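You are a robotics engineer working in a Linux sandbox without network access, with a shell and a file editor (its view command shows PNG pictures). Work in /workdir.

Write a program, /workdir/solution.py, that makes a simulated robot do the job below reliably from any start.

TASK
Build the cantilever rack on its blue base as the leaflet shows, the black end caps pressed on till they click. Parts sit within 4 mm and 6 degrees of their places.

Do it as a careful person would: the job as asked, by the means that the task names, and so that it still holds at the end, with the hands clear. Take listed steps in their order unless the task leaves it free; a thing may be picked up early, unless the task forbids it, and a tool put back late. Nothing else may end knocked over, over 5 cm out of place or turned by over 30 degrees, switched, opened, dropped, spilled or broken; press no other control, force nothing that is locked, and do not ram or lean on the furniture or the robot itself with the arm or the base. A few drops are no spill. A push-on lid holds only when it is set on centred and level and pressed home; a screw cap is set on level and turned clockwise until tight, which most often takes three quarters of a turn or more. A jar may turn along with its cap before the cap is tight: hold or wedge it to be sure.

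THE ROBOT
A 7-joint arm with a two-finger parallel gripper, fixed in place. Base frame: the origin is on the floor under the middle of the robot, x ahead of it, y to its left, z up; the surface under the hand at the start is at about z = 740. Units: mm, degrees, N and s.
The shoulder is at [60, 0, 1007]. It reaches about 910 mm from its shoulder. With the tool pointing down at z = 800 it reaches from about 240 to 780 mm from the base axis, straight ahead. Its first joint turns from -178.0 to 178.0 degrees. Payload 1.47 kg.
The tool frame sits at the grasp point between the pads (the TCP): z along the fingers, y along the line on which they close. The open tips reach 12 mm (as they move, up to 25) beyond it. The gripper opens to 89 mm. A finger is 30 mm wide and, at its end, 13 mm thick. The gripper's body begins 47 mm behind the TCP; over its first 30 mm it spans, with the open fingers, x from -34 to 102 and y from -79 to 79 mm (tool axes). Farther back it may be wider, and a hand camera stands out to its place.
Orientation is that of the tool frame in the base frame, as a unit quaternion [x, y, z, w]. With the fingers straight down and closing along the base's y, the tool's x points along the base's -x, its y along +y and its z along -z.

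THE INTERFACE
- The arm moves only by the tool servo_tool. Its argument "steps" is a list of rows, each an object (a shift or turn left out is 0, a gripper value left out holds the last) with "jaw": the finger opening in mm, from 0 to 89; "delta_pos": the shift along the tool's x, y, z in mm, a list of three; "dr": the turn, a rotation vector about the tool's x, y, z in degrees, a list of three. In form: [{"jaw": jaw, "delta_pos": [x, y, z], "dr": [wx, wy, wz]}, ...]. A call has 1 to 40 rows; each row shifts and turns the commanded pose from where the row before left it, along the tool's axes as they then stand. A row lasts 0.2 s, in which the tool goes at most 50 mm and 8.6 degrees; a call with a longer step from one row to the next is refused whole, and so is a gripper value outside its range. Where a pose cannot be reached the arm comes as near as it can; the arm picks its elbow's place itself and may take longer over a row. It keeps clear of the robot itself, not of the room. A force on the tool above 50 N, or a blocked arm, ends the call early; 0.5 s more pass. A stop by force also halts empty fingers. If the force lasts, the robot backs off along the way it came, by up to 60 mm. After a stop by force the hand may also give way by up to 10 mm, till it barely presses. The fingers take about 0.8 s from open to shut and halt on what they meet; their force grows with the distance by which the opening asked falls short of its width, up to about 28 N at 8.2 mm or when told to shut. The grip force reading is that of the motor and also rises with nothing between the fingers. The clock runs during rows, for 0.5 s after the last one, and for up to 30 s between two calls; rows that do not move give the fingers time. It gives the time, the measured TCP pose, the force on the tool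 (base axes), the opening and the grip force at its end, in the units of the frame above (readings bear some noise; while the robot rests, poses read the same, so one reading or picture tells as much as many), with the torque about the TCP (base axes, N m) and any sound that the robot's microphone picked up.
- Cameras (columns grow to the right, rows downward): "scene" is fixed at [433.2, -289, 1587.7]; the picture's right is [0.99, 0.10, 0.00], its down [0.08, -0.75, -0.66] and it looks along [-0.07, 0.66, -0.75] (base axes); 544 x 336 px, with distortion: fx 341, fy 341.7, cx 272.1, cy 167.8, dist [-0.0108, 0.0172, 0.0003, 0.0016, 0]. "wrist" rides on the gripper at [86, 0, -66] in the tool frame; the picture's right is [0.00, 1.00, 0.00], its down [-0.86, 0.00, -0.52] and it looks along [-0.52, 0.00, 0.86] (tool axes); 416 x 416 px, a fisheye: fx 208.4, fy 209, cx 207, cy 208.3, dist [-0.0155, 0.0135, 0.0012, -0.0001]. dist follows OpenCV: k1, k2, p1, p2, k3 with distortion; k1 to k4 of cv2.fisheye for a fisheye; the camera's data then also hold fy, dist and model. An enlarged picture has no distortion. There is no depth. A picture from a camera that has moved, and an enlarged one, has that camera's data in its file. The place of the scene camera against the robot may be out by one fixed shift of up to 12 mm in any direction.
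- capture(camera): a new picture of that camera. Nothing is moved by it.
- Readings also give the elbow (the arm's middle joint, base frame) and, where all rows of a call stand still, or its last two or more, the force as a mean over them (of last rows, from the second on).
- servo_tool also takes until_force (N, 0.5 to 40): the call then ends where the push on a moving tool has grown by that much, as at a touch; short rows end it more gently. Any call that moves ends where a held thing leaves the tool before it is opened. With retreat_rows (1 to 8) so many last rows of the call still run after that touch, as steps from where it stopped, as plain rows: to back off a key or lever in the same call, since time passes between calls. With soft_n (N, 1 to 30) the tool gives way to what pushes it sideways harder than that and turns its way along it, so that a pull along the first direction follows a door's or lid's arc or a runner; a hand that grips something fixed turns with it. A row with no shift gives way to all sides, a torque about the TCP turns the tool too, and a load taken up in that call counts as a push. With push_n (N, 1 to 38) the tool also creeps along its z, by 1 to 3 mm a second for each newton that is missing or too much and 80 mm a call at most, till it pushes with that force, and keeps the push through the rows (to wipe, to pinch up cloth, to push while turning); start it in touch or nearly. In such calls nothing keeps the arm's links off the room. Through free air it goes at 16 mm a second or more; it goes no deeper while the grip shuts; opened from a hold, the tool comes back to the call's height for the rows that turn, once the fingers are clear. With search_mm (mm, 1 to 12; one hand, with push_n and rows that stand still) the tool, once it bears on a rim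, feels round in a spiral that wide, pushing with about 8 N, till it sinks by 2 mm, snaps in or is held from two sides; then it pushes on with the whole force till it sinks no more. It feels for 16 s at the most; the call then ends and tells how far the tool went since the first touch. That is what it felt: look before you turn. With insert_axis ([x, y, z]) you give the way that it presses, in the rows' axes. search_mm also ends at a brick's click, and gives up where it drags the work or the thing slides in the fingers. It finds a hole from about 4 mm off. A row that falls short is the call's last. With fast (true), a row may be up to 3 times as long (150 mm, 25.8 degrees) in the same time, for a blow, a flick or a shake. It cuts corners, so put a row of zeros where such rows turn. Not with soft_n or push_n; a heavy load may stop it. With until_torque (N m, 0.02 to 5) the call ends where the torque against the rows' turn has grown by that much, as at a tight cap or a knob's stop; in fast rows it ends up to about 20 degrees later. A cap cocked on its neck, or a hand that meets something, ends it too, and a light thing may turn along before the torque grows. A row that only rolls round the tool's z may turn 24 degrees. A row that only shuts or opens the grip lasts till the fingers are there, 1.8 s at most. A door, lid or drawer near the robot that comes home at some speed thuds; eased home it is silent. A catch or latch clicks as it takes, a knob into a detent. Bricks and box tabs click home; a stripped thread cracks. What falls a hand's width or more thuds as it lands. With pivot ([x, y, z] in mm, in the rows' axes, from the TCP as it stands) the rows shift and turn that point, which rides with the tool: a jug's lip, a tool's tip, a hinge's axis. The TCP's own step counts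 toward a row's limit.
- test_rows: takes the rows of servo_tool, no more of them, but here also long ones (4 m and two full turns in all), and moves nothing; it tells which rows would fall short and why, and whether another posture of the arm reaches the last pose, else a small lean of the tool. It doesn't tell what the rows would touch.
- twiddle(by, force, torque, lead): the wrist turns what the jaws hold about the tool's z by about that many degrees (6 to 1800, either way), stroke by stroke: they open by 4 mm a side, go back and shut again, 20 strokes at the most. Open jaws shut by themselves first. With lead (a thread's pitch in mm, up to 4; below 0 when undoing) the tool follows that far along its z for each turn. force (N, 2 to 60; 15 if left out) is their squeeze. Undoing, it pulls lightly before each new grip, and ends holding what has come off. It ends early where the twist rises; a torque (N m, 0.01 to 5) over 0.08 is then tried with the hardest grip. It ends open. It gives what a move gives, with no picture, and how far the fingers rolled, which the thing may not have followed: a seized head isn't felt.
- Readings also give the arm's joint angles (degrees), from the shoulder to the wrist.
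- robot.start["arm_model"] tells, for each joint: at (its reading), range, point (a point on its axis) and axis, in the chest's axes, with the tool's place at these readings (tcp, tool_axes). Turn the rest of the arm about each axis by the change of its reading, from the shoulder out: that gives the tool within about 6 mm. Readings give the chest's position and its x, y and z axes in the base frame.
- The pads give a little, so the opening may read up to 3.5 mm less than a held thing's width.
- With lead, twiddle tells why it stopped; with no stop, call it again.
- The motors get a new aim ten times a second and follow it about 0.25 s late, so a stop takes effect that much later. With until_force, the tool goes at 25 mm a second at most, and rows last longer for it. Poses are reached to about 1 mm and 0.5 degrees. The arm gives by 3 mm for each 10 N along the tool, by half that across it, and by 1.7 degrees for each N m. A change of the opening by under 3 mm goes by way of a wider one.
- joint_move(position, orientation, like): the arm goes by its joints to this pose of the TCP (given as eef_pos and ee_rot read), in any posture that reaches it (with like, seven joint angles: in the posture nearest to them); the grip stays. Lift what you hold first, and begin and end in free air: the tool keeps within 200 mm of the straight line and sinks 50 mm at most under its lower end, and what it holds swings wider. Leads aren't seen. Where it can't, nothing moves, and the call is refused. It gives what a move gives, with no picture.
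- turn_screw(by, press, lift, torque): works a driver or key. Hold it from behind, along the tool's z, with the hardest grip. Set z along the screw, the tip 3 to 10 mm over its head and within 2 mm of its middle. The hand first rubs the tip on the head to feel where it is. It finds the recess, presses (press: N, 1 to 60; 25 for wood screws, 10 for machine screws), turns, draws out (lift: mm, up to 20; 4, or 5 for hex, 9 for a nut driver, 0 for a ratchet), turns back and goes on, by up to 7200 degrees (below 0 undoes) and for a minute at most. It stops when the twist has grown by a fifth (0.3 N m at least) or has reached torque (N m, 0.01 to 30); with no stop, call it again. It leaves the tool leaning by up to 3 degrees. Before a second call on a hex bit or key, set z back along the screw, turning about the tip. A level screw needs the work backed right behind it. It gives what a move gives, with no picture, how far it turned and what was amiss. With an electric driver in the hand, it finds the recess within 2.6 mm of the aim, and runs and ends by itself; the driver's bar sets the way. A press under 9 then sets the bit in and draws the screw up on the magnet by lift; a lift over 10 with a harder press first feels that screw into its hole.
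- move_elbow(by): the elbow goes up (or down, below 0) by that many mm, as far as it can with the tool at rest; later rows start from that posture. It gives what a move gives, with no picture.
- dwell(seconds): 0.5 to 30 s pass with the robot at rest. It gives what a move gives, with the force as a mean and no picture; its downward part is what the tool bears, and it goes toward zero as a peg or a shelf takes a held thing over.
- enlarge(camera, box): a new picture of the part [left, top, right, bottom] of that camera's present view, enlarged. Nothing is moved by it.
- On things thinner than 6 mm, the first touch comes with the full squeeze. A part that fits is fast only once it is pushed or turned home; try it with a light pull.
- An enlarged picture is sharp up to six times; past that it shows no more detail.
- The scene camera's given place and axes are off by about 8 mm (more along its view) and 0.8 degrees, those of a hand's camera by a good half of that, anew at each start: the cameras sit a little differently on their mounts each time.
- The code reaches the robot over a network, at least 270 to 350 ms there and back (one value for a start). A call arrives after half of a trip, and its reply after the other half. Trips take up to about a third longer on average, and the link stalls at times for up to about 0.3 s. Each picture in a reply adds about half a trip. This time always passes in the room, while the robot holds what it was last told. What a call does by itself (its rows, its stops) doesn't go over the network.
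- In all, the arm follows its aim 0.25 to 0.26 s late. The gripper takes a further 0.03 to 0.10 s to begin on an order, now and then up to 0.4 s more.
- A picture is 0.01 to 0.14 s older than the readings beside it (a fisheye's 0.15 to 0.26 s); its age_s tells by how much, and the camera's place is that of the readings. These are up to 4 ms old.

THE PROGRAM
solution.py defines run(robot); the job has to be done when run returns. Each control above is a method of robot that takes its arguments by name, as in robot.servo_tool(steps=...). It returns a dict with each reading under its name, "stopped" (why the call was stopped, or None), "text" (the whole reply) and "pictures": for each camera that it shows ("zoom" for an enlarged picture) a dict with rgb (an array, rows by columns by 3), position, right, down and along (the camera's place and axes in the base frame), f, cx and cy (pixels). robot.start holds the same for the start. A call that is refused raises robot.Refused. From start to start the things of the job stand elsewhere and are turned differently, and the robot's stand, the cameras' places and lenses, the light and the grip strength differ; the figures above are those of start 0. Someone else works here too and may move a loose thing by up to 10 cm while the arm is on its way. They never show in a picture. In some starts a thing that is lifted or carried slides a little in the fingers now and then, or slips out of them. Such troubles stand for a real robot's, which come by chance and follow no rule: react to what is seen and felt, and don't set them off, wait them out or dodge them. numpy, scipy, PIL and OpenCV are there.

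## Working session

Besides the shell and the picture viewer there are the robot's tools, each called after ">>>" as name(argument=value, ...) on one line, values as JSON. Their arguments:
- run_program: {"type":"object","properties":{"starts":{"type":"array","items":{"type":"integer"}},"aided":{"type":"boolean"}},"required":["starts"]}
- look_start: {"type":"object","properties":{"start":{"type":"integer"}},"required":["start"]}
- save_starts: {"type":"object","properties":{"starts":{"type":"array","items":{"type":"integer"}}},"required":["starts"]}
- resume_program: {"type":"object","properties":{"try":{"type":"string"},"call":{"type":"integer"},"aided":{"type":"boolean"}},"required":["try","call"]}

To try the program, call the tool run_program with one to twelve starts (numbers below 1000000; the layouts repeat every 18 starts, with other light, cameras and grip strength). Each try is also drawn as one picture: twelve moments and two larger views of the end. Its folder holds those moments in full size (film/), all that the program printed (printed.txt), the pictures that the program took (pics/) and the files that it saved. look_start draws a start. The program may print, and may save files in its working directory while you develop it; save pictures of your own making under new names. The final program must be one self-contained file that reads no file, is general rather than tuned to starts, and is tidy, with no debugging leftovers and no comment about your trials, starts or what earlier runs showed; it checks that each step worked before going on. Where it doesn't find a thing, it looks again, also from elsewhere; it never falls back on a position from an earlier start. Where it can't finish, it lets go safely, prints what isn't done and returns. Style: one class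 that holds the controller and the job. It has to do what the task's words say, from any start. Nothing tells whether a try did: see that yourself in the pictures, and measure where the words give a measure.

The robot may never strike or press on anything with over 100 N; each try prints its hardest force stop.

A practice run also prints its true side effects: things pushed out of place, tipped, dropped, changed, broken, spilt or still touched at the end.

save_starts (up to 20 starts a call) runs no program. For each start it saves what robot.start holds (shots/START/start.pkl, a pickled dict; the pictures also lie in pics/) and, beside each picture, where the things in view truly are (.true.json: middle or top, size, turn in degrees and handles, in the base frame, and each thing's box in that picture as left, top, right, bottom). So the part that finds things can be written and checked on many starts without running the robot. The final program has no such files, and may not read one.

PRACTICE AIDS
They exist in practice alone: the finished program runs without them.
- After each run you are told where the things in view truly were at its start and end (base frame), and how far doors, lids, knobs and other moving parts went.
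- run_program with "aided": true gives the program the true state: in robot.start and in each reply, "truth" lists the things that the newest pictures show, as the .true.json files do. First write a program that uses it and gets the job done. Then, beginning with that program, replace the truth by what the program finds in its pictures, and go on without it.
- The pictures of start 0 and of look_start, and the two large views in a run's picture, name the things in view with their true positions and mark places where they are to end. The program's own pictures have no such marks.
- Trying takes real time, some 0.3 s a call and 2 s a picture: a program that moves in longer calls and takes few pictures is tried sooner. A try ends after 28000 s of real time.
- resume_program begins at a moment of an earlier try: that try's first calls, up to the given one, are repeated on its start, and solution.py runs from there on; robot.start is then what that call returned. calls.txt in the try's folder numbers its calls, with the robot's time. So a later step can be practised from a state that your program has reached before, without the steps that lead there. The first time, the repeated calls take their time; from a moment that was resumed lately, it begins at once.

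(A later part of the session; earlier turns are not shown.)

View /tmp/m0.png

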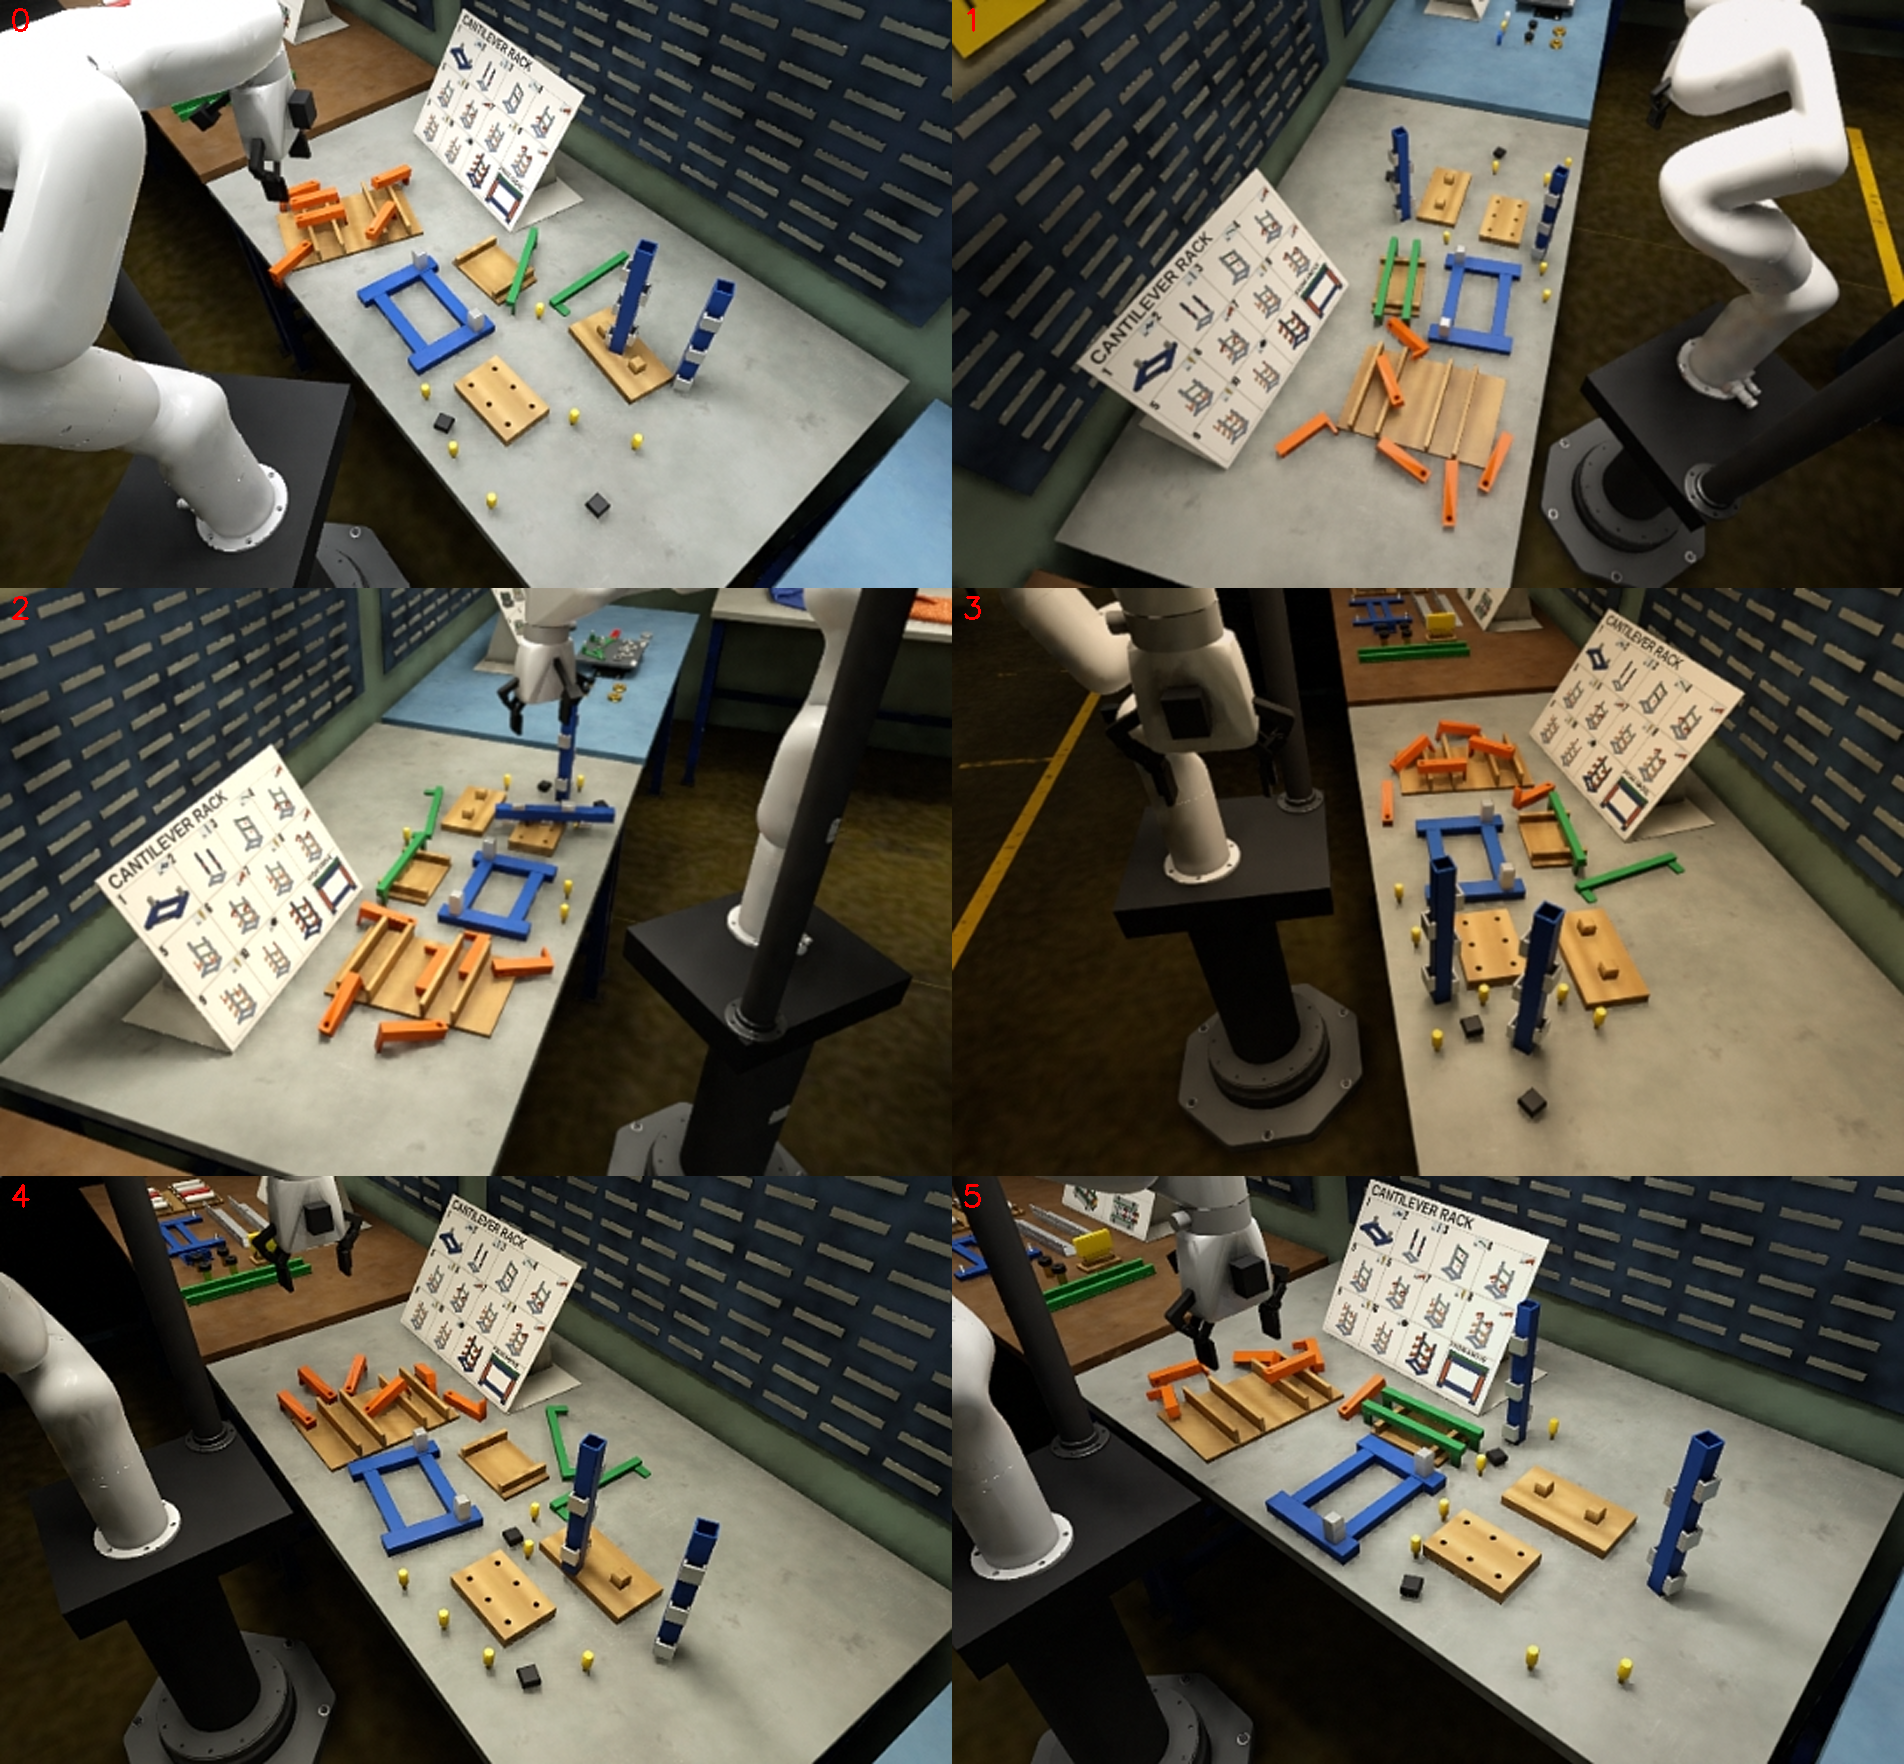

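View /tmp/m1.png

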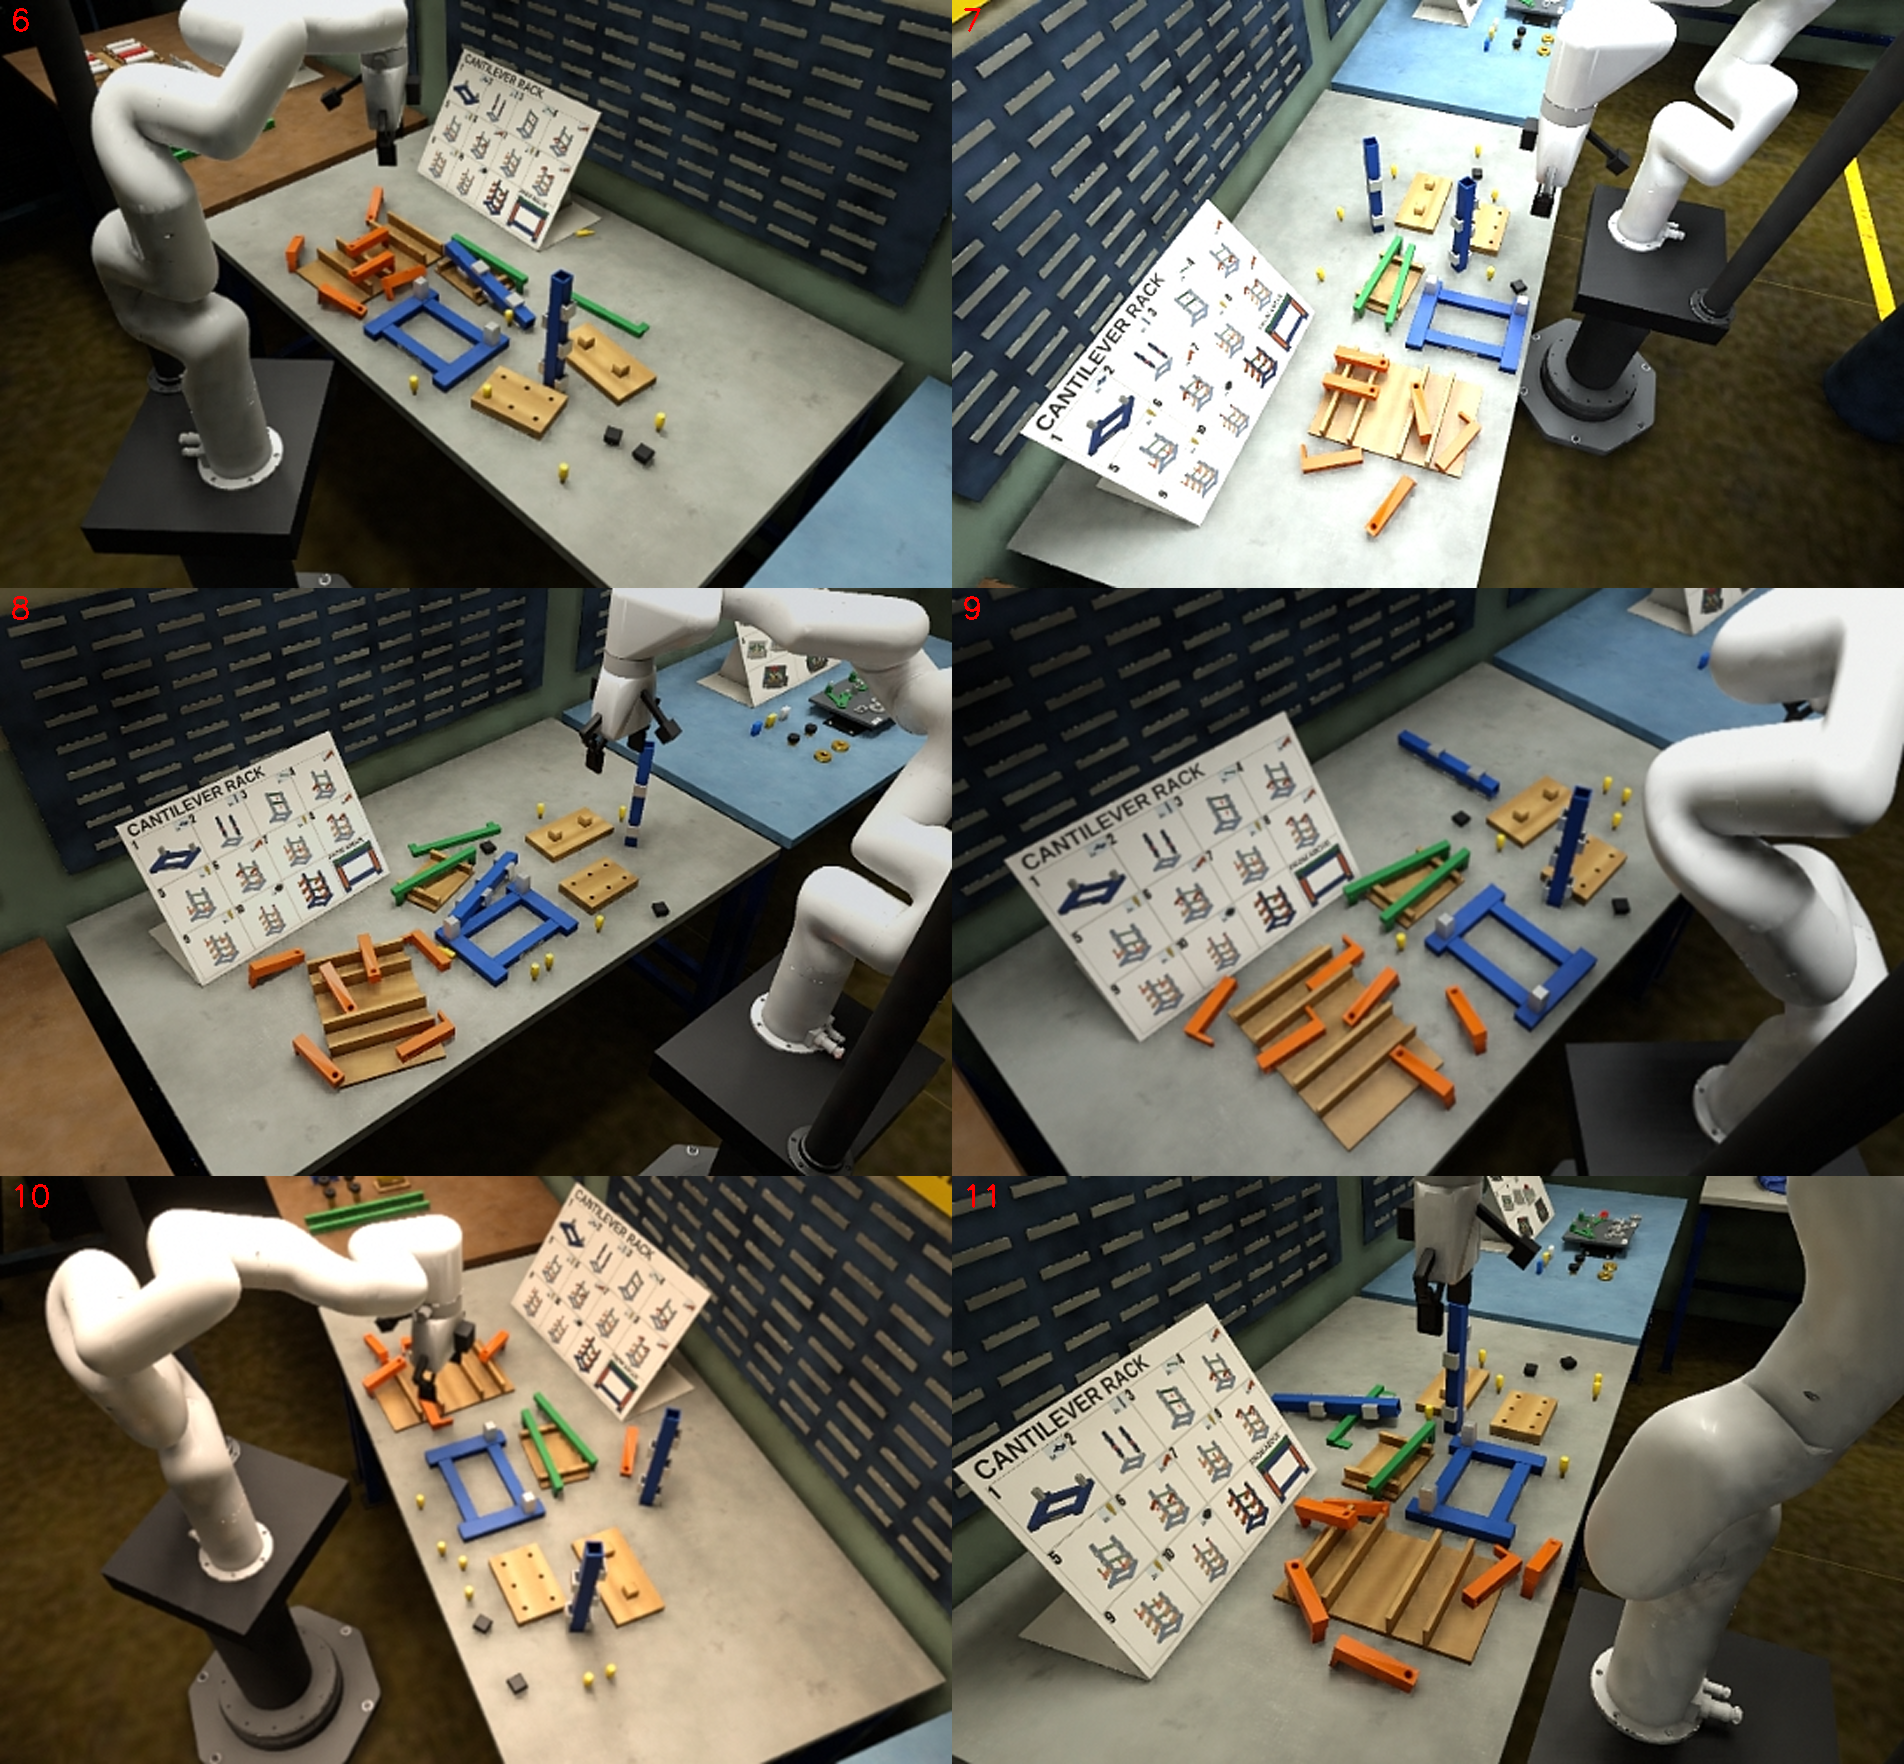

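View /tmp/m2.png

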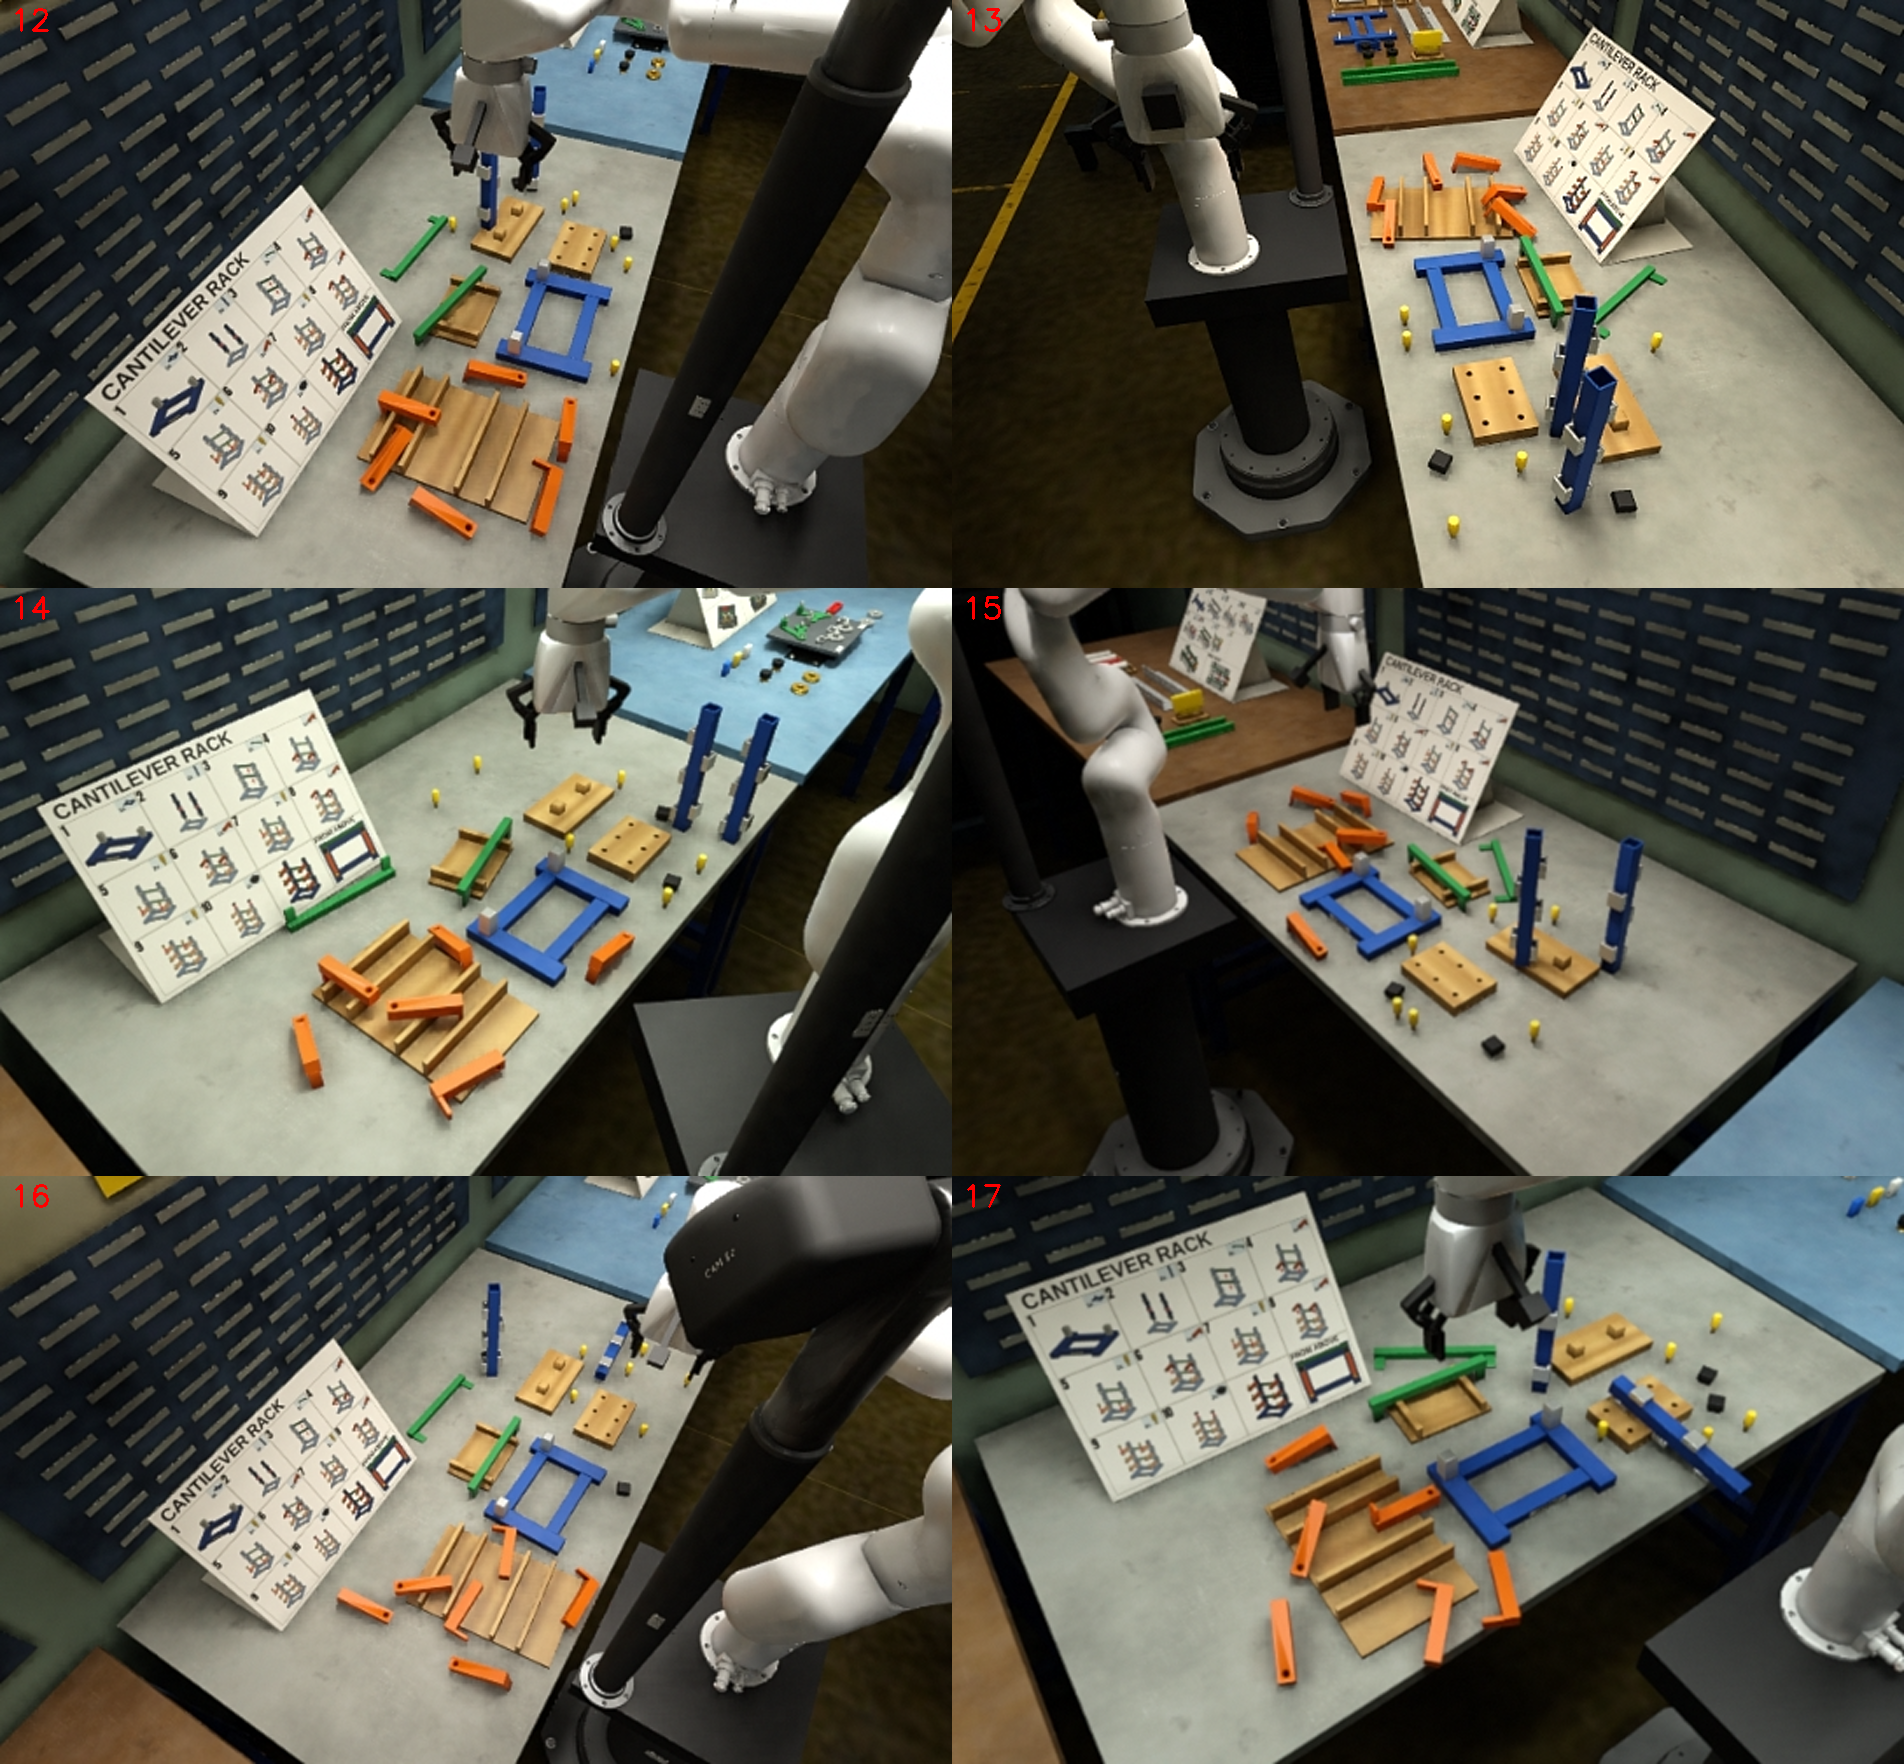

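```bash
cd /workdir; cat > solution.py <<'E'
import numpy as np, time, os, sys
def run(robot):
    print(os.getcwd(), sys.version, os.cpu_count(), os.listdir('.'))
    print([m for m in dir(robot) if not m.startswith('_')])
    print(robot.start.get('truth'))
    t=time.time()
    for box in ([20,60,240,270],[20,60,130,170],[110,60,220,170],[40,150,150,260],[130,130,240,240],[370,50,460,160],[250,140,360,240],[160,170,320,310],[230,120,310,200],[300,90,400,190]):
        r=robot.enlarge(camera='scene',box=box)
        p=r['pictures']['zoom']
        print(r['text'],{k:(v if k!='rgb' else v.shape) for k,v in p.items()},time.time()-t)
E
```

```text
(no output)
```

>>> run_program(starts=[14], aided=true)

```text
start 14: the program ran to its end; ended at 5 s after 10 calls; force stops 0; side effects: none; picture: runs/002_start14/film.png
truly, at the start (base frame, mm): blue rack base middle [332.0, 305.0, 771.0], turned -44.0 degrees; blue upright middle [545.0, 24.0, 860.0], turned 130.0 degrees; blue upright middle [503.0, -52.0, 860.0], turned 133.0 degrees; orange arm middle [152.0, 504.0, 774.0], turned -179.0 degrees; yellow stop pin middle [494.0, 242.0, 759.0], turned -50.0 degrees; orange arm middle [243.0, 232.0, 750.0], turned 44.0 degrees; yellow stop pin middle [673.0, 106.0, 759.0], turned 100.0 degrees; orange arm middle [276.0, 461.0, 755.0], turned 117.0 degrees; yellow stop pin middle [647.0, 463.0, 759.0], turned -18.0 degrees; orange arm middle [207.0, 605.0, 774.0], turned -44.0 degrees; yellow stop pin middle [750.0, 375.0, 759.0], turned -28.0 degrees; orange arm middle [124.0, 658.0, 750.0], turned 106.0 degrees; yellow stop pin middle [420.0, 36.0, 759.0], turned 5.0 degrees; orange arm middle [50.0, 450.0, 759.0], turned 1.0 degrees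; yellow stop pin middle [346.0, 117.0, 759.0], turned -37.0 degrees; green back tie middle [462.0, 390.0, 762.0], turned -29.0 degrees
truly, at the end (base frame, mm): blue rack base middle [332.0, 305.0, 771.0], turned -44.0 degrees; blue upright middle [545.0, 24.0, 860.0], turned 130.0 degrees; blue upright middle [503.0, -52.0, 860.0], turned 133.0 degrees; orange arm middle [152.0, 504.0, 774.0], turned -179.0 degrees; yellow stop pin middle [494.0, 242.0, 759.0], turned -50.0 degrees; orange arm middle [243.0, 232.0, 750.0], turned 44.0 degrees; yellow stop pin middle [673.0, 106.0, 759.0], turned 100.0 degrees; orange arm middle [276.0, 461.0, 755.0], turned 117.0 degrees; yellow stop pin middle [647.0, 463.0, 759.0], turned -18.0 degrees; orange arm middle [207.0, 605.0, 774.0], turned -44.0 degrees; yellow stop pin middle [750.0, 375.0, 759.0], turned -28.0 degrees; orange arm middle [124.0, 658.0, 750.0], turned 106.0 degrees; yellow stop pin middle [420.0, 36.0, 759.0], turned 5.0 degrees; orange arm middle [50.0, 450.0, 759.0], turned 1.0 degrees; yellow stop pin middle [346.0, 117.0, 759.0], turned -37.0 degrees; green back tie middle [462.0, 390.0, 762.0], turned -29.0 degrees
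-408. ,  498.5, 1531.9]), 'right': array([-0.0952, -0.9955,  0.    ]), 'down': array([-0.6748,  0.0646, -0.7352]), 'along': array([ 0.7318, -0.07  , -0.6779]), 'f': 1208.2, 'cx': 596.5, 'cy': 326.1, 'age_s': 0.075, 'rgb': (333, 544, 3)} 3.4105639457702637
3.02 times; it has an f, cx and cy of its own {'position': array([-408. ,  498.5, 1531.9]), 'right': array([-0.0952, -0.9955,  0.    ]), 'down': array([-0.6748,  0.0646, -0.7352]), 'along': array([ 0.7318, -0.07  , -0.6779]), 'f': 1208.2, 'cx': 809.0, 'cy': 54.0, 'age_s': 0.077, 'rgb': (333, 544, 3)} 4.326140403747559
3.03 times; it has an f, cx and cy of its own {'position': array([-408. ,  498.5, 1531.9]), 'right': array([-0.0952, -0.9955,  0.    ]), 'down': array([-0.6748,  0.0646, -0.7352]), 'along': array([ 0.7318, -0.07  , -0.6779]), 'f': 1209.9, 'cx': 536.1, 'cy': 114.4, 'age_s': 0.091, 'rgb': (333, 544, 3)} 5.202748537063599
3.03 times; it has an f, cx and cy of its own {'position': array([-408. ,  498.5, 1531.9]), 'right': array([-0.0952, -0.9955,  0.    ]), 'down': array([-0.6748,  0.0646, -0.7352]), 'along': array([ 0.7318, -0.07  , -0.6779]), 'f': 1210.8, 'cx': -160.5, 'cy': 356.2, 'age_s': 0.073, 'rgb': (333, 544, 3)} 6.0454535484313965
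3.33 times; it has an f, cx and cy of its own {'position': array([-408. ,  498.5, 1531.9]), 'right': array([-0.0952, -0.9955,  0.    ]), 'down': array([-0.6748,  0.0646, -0.7352]), 'along': array([ 0.7318, -0.07  , -0.6779]), 'f': 1332.7, 'cx': 162.4, 'cy': 92.5, 'age_s': 0.078, 'rgb': (333, 544, 3)} 6.951609373092651
2.38 times; it has an f, cx and cy of its own {'position': array([-408. ,  498.5, 1531.9]), 'right': array([-0.0952, -0.9955,  0.    ]), 'down': array([-0.6748,  0.0646, -0.7352]), 'along': array([ 0.7318, -0.07  , -0.6779]), 'f': 950.7, 'cx': 348.6, 'cy': -5.4, 'age_s': 0.082, 'rgb': (333, 544, 3)} 7.882847785949707
4.17 times; it has an f, cx and cy of its own {'position': array([-408. ,  498.5, 1531.9]), 'right': array([-0.0952, -0.9955,  0.    ]), 'down': array([-0.6748,  0.0646, -0.7352]), 'along': array([ 0.7318, -0.07  , -0.6779]), 'f': 1666.9, 'cx': 280.8, 'cy': 198.9, 'age_s': 0.084, 'rgb': (333, 544, 3)} 8.710890293121338
3.34 times; it has an f, cx and cy of its own {'position': array([-408. ,  498.5, 1531.9]), 'right': array([-0.0952, -0.9955,  0.    ]), 'down': array([-0.6748,  0.0646, -0.7352]), 'along': array([ 0.7318, -0.07  , -0.6779]), 'f': 1333.8, 'cx': 12.3, 'cy': 258.9, 'age_s': 0.089, 'rgb': (333, 544, 3)} 9.639008283615112
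```

```bash
cd /workdir; ls -R runs | head -60; head -c 1500 runs/002*/printed.txt; cat runs/002*/calls.txt | head -3; python3 -c "
import cv2,glob,numpy as np
f=sorted(glob.glob('runs/002*/pics/*zoom*.png'));print(f)
ims=[cv2.imread(x) for x in f]
ims=[cv2.resize(i,None,fx=1.6,fy=1.6,interpolation=cv2.INTER_CUBIC) for i in ims]
cv2.imwrite('/tmp/a.png',np.vstack([np.hstack([ims[i],ims[j]]) for i,j in((1,2),(3,4),(5,7))]))
"
```

```text
runs:
002_start14

runs/002_start14:
calls.txt
film
film.png
pics
printed.txt
solution.py

runs/002_start14/film:
00_0s.png
01_0s.png
02_0s.png
03_0s.png
04_0s.png
05_0s.png
06_5s.png
07_5s.png
08_5s.png
09_5s.png
10_5s.png
11_5s.png

runs/002_start14/pics:
000_scene.json
000_scene.png
000_wrist.json
000_wrist.png
001_zoom.json
001_zoom.png
002_zoom.json
002_zoom.png
003_zoom.json
003_zoom.png
004_zoom.json
004_zoom.png
005_zoom.json
005_zoom.png
006_zoom.json
006_zoom.png
007_zoom.json
007_zoom.png
008_zoom.json
008_zoom.png
009_zoom.json
009_zoom.png
010_zoom.json
010_zoom.png
/workdir/runs/002_start14 3.13.15 (main, Aug  5 2026, 12:25:43) [GCC 15.3.0] 2 ['.link', 'solution.py', 'printed.txt', 'pics']
['Refused', 'start']
[{'name': 'blue rack base', 'centre': [332.0, 305.0, 771.0], 'size': [212.0, 160.0, 62.0], 'yaw': -44.0, 'tilt': 0, 'foot_top_z': [740.0, 802.0]}, {'name': 'blue upright', 'centre': [545.0, 24.0, 860.0], 'size': [25.0, 46.0, 240.0], 'yaw': 130.0, 'tilt': 0, 'foot_top_z': [740.0, 980.0]}, {'name': 'blue upright', 'centre': [503.0, -52.0, 860.0], 'size': [25.0, 46.0, 240.0], 'yaw': 133.0, 'tilt': 0, 'foot_top_z': [740.0, 980.0]}, {'name': 'orange arm', 'centre': [152.0, 504.0, 774.0], 'size': [20.0, 98.0, 46.0], 'yaw': -179.0, 'tilt': 0, 'foot_top_z': [751.0, 797.0]}, {'name': 'yellow stop pin', 'centre': [494.0, 242.0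, 759.0], 'size': [14.0, 14.0, 38.0], 'yaw': -50.0, 'tilt': 0, 'foot_top_z': [740.0, 778.0]}, {'name': 'orange arm', 'centre': [243.0, 232.0, 750.0], 'size': [20.0, 98.0, 46.0], 'yaw': 44.0, 'tilt': 16, 'foot_top_z': [715.0, 786.0]}, {'name': 'yellow stop pin', 'centre': [673.0, 106.0, 759.0], 'size': [14.0, 14.0, 38.0], 'yaw': 100.0, 'tilt': 0, 'foot_top_z': [740.0, 778.0]}, {'name': 'orange arm', 'centre': [276.0, 461.0, 755.0], 'size': [20.0, 98.0, 46.0], 'yaw': 117.0, 'tilt': 21, 'foot_top_z': [716.0, 794.0]}, {'name': 'yellow stop pin', 'centre': [647.0, 463.0, 759.0], 'size': [14.0, 14.0, 38.0], 'yaw': -18.0, 'tilt': 0, 'foot_top_z': [740.0, 778.0]}, {'name': 'orange arm', 'centre': [207.0, 605.0, 774.0], 'size':1 0.2 s enlarge
2 0.7 s enlarge
3 1.1 s enlarge
['runs/002_start14/pics/001_zoom.png', 'runs/002_start14/pics/002_zoom.png', 'runs/002_start14/pics/003_zoom.png', 'runs/002_start14/pics/004_zoom.png', 'runs/002_start14/pics/005_zoom.png', 'runs/002_start14/pics/006_zoom.png', 'runs/002_start14/pics/007_zoom.png', 'runs/002_start14/pics/008_zoom.png', 'runs/002_start14/pics/009_zoom.png', 'runs/002_start14/pics/010_zoom.png']
```

View /tmp/a.png

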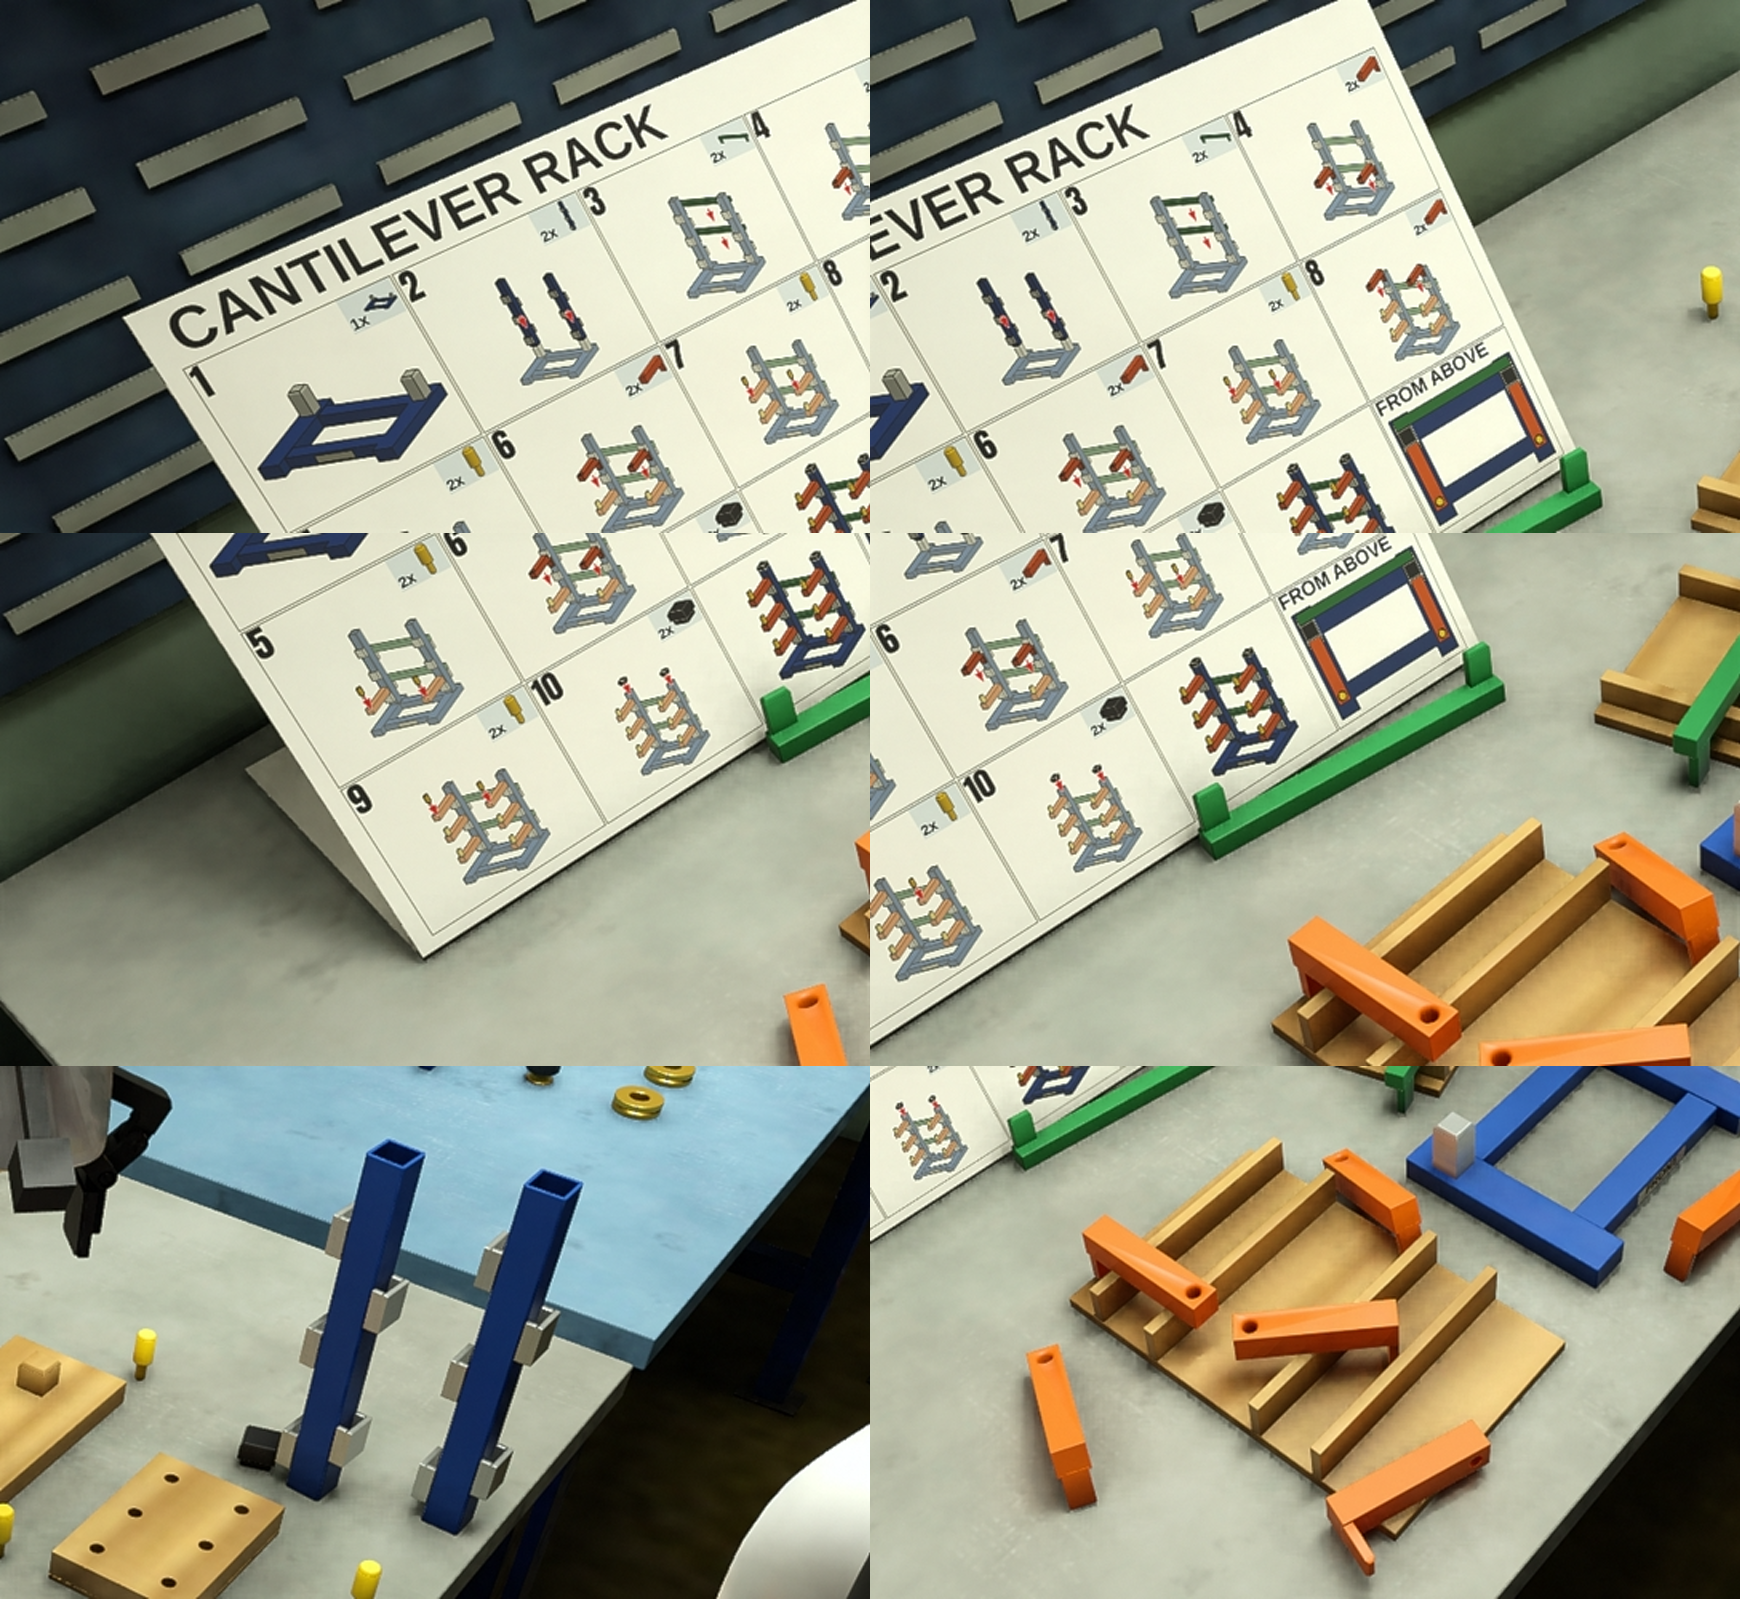

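```bash
mkdir -p /workdir/dev /workdir/ctl; cd /workdir; cat > dev/server.py <<'E'
# development only: runs snippets dropped into /workdir/ctl against the normal robot API
import os, time, glob, io, traceback, contextlib, select
def run(robot):
    env={'robot':robot}
    d='/workdir/ctl'
    open(d+'/up','w').write(os.getcwd())
    last=time.time()
    while time.time()-last<IDLE:
        fs=sorted(glob.glob(d+'/*.cmd'))
        if not fs:
            select.select([],[],[],0.1); continue
        f=fs[0]; src=open(f).read(); os.remove(f)
        if src.strip()=='quit':
            open(f[:-4]+'.out','w').write('bye'); break
        with open(f[:-4]+'.tmp','w',buffering=1) as b, contextlib.redirect_stdout(b):
            try: exec(src,env)
            except BaseException: print(traceback.format_exc()[-1800:])
        os.rename(f[:-4]+'.tmp',f[:-4]+'.out'); last=time.time()
    os.remove(d+'/up')
IDLE=700
E
cat > dev/x <<'E'
#!/bin/bash
n=/workdir/ctl/$(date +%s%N)
cat > $n.in; mv $n.in $n.cmd
while [ ! -f $n.out ]; do sleep 0.2; [ -f /workdir/ctl/up ] || { sleep 1; [ -f $n.out ] || { echo "no server"; rm -f $n.cmd; exit; }; }; done
cat $n.out; rm $n.out
E
chmod +x dev/x; cp dev/server.py solution.py
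```

```text
(no output)
```

>>> run_program(starts=[14], aided=true)

```text
start 14: the program ran to its end; ended at 0 s after 0 calls; force stops 0; side effects: none; picture: runs/003_start14/film.png
truly, at the start (base frame, mm): blue rack base middle [332.0, 305.0, 771.0], turned -44.0 degrees; blue upright middle [545.0, 24.0, 860.0], turned 130.0 degrees; blue upright middle [503.0, -52.0, 860.0], turned 133.0 degrees; orange arm middle [152.0, 504.0, 774.0], turned -179.0 degrees; yellow stop pin middle [494.0, 242.0, 759.0], turned -50.0 degrees; orange arm middle [243.0, 232.0, 750.0], turned 44.0 degrees; yellow stop pin middle [673.0, 106.0, 759.0], turned 100.0 degrees; orange arm middle [276.0, 461.0, 755.0], turned 117.0 degrees; yellow stop pin middle [647.0, 463.0, 759.0], turned -18.0 degrees; orange arm middle [207.0, 605.0, 774.0], turned -44.0 degrees; yellow stop pin middle [750.0, 375.0, 759.0], turned -28.0 degrees; orange arm middle [124.0, 658.0, 750.0], turned 106.0 degrees; yellow stop pin middle [420.0, 36.0, 759.0], turned 5.0 degrees; orange arm middle [50.0, 450.0, 759.0], turned 1.0 degrees; yellow stop pin middle [346.0, 117.0, 759.0], turned -37.0 degrees; green back tie middle [462.0, 390.0, 762.0], turned -29.0 degrees
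truly, at the end (base frame, mm): blue rack base middle [332.0, 305.0, 771.0], turned -44.0 degrees; blue upright middle [545.0, 24.0, 860.0], turned 130.0 degrees; blue upright middle [503.0, -52.0, 860.0], turned 133.0 degrees; orange arm middle [152.0, 504.0, 774.0], turned -179.0 degrees; yellow stop pin middle [494.0, 242.0, 759.0], turned -50.0 degrees; orange arm middle [243.0, 232.0, 750.0], turned 44.0 degrees; yellow stop pin middle [673.0, 106.0, 759.0], turned 100.0 degrees; orange arm middle [276.0, 461.0, 755.0], turned 117.0 degrees; yellow stop pin middle [647.0, 463.0, 759.0], turned -18.0 degrees; orange arm middle [207.0, 605.0, 774.0], turned -44.0 degrees; yellow stop pin middle [750.0, 375.0, 759.0], turned -28.0 degrees; orange arm middle [124.0, 658.0, 750.0], turned 106.0 degrees; yellow stop pin middle [420.0, 36.0, 759.0], turned 5.0 degrees; orange arm middle [50.0, 450.0, 759.0], turned 1.0 degrees; yellow stop pin middle [346.0, 117.0, 759.0], turned -37.0 degrees; green back tie middle [462.0, 390.0, 762.0], turned -29.0 degrees
```

```bash
ls /workdir/ctl /workdir/runs
```

```text
/workdir/ctl:

/workdir/runs:
002_start14
003_start14
```

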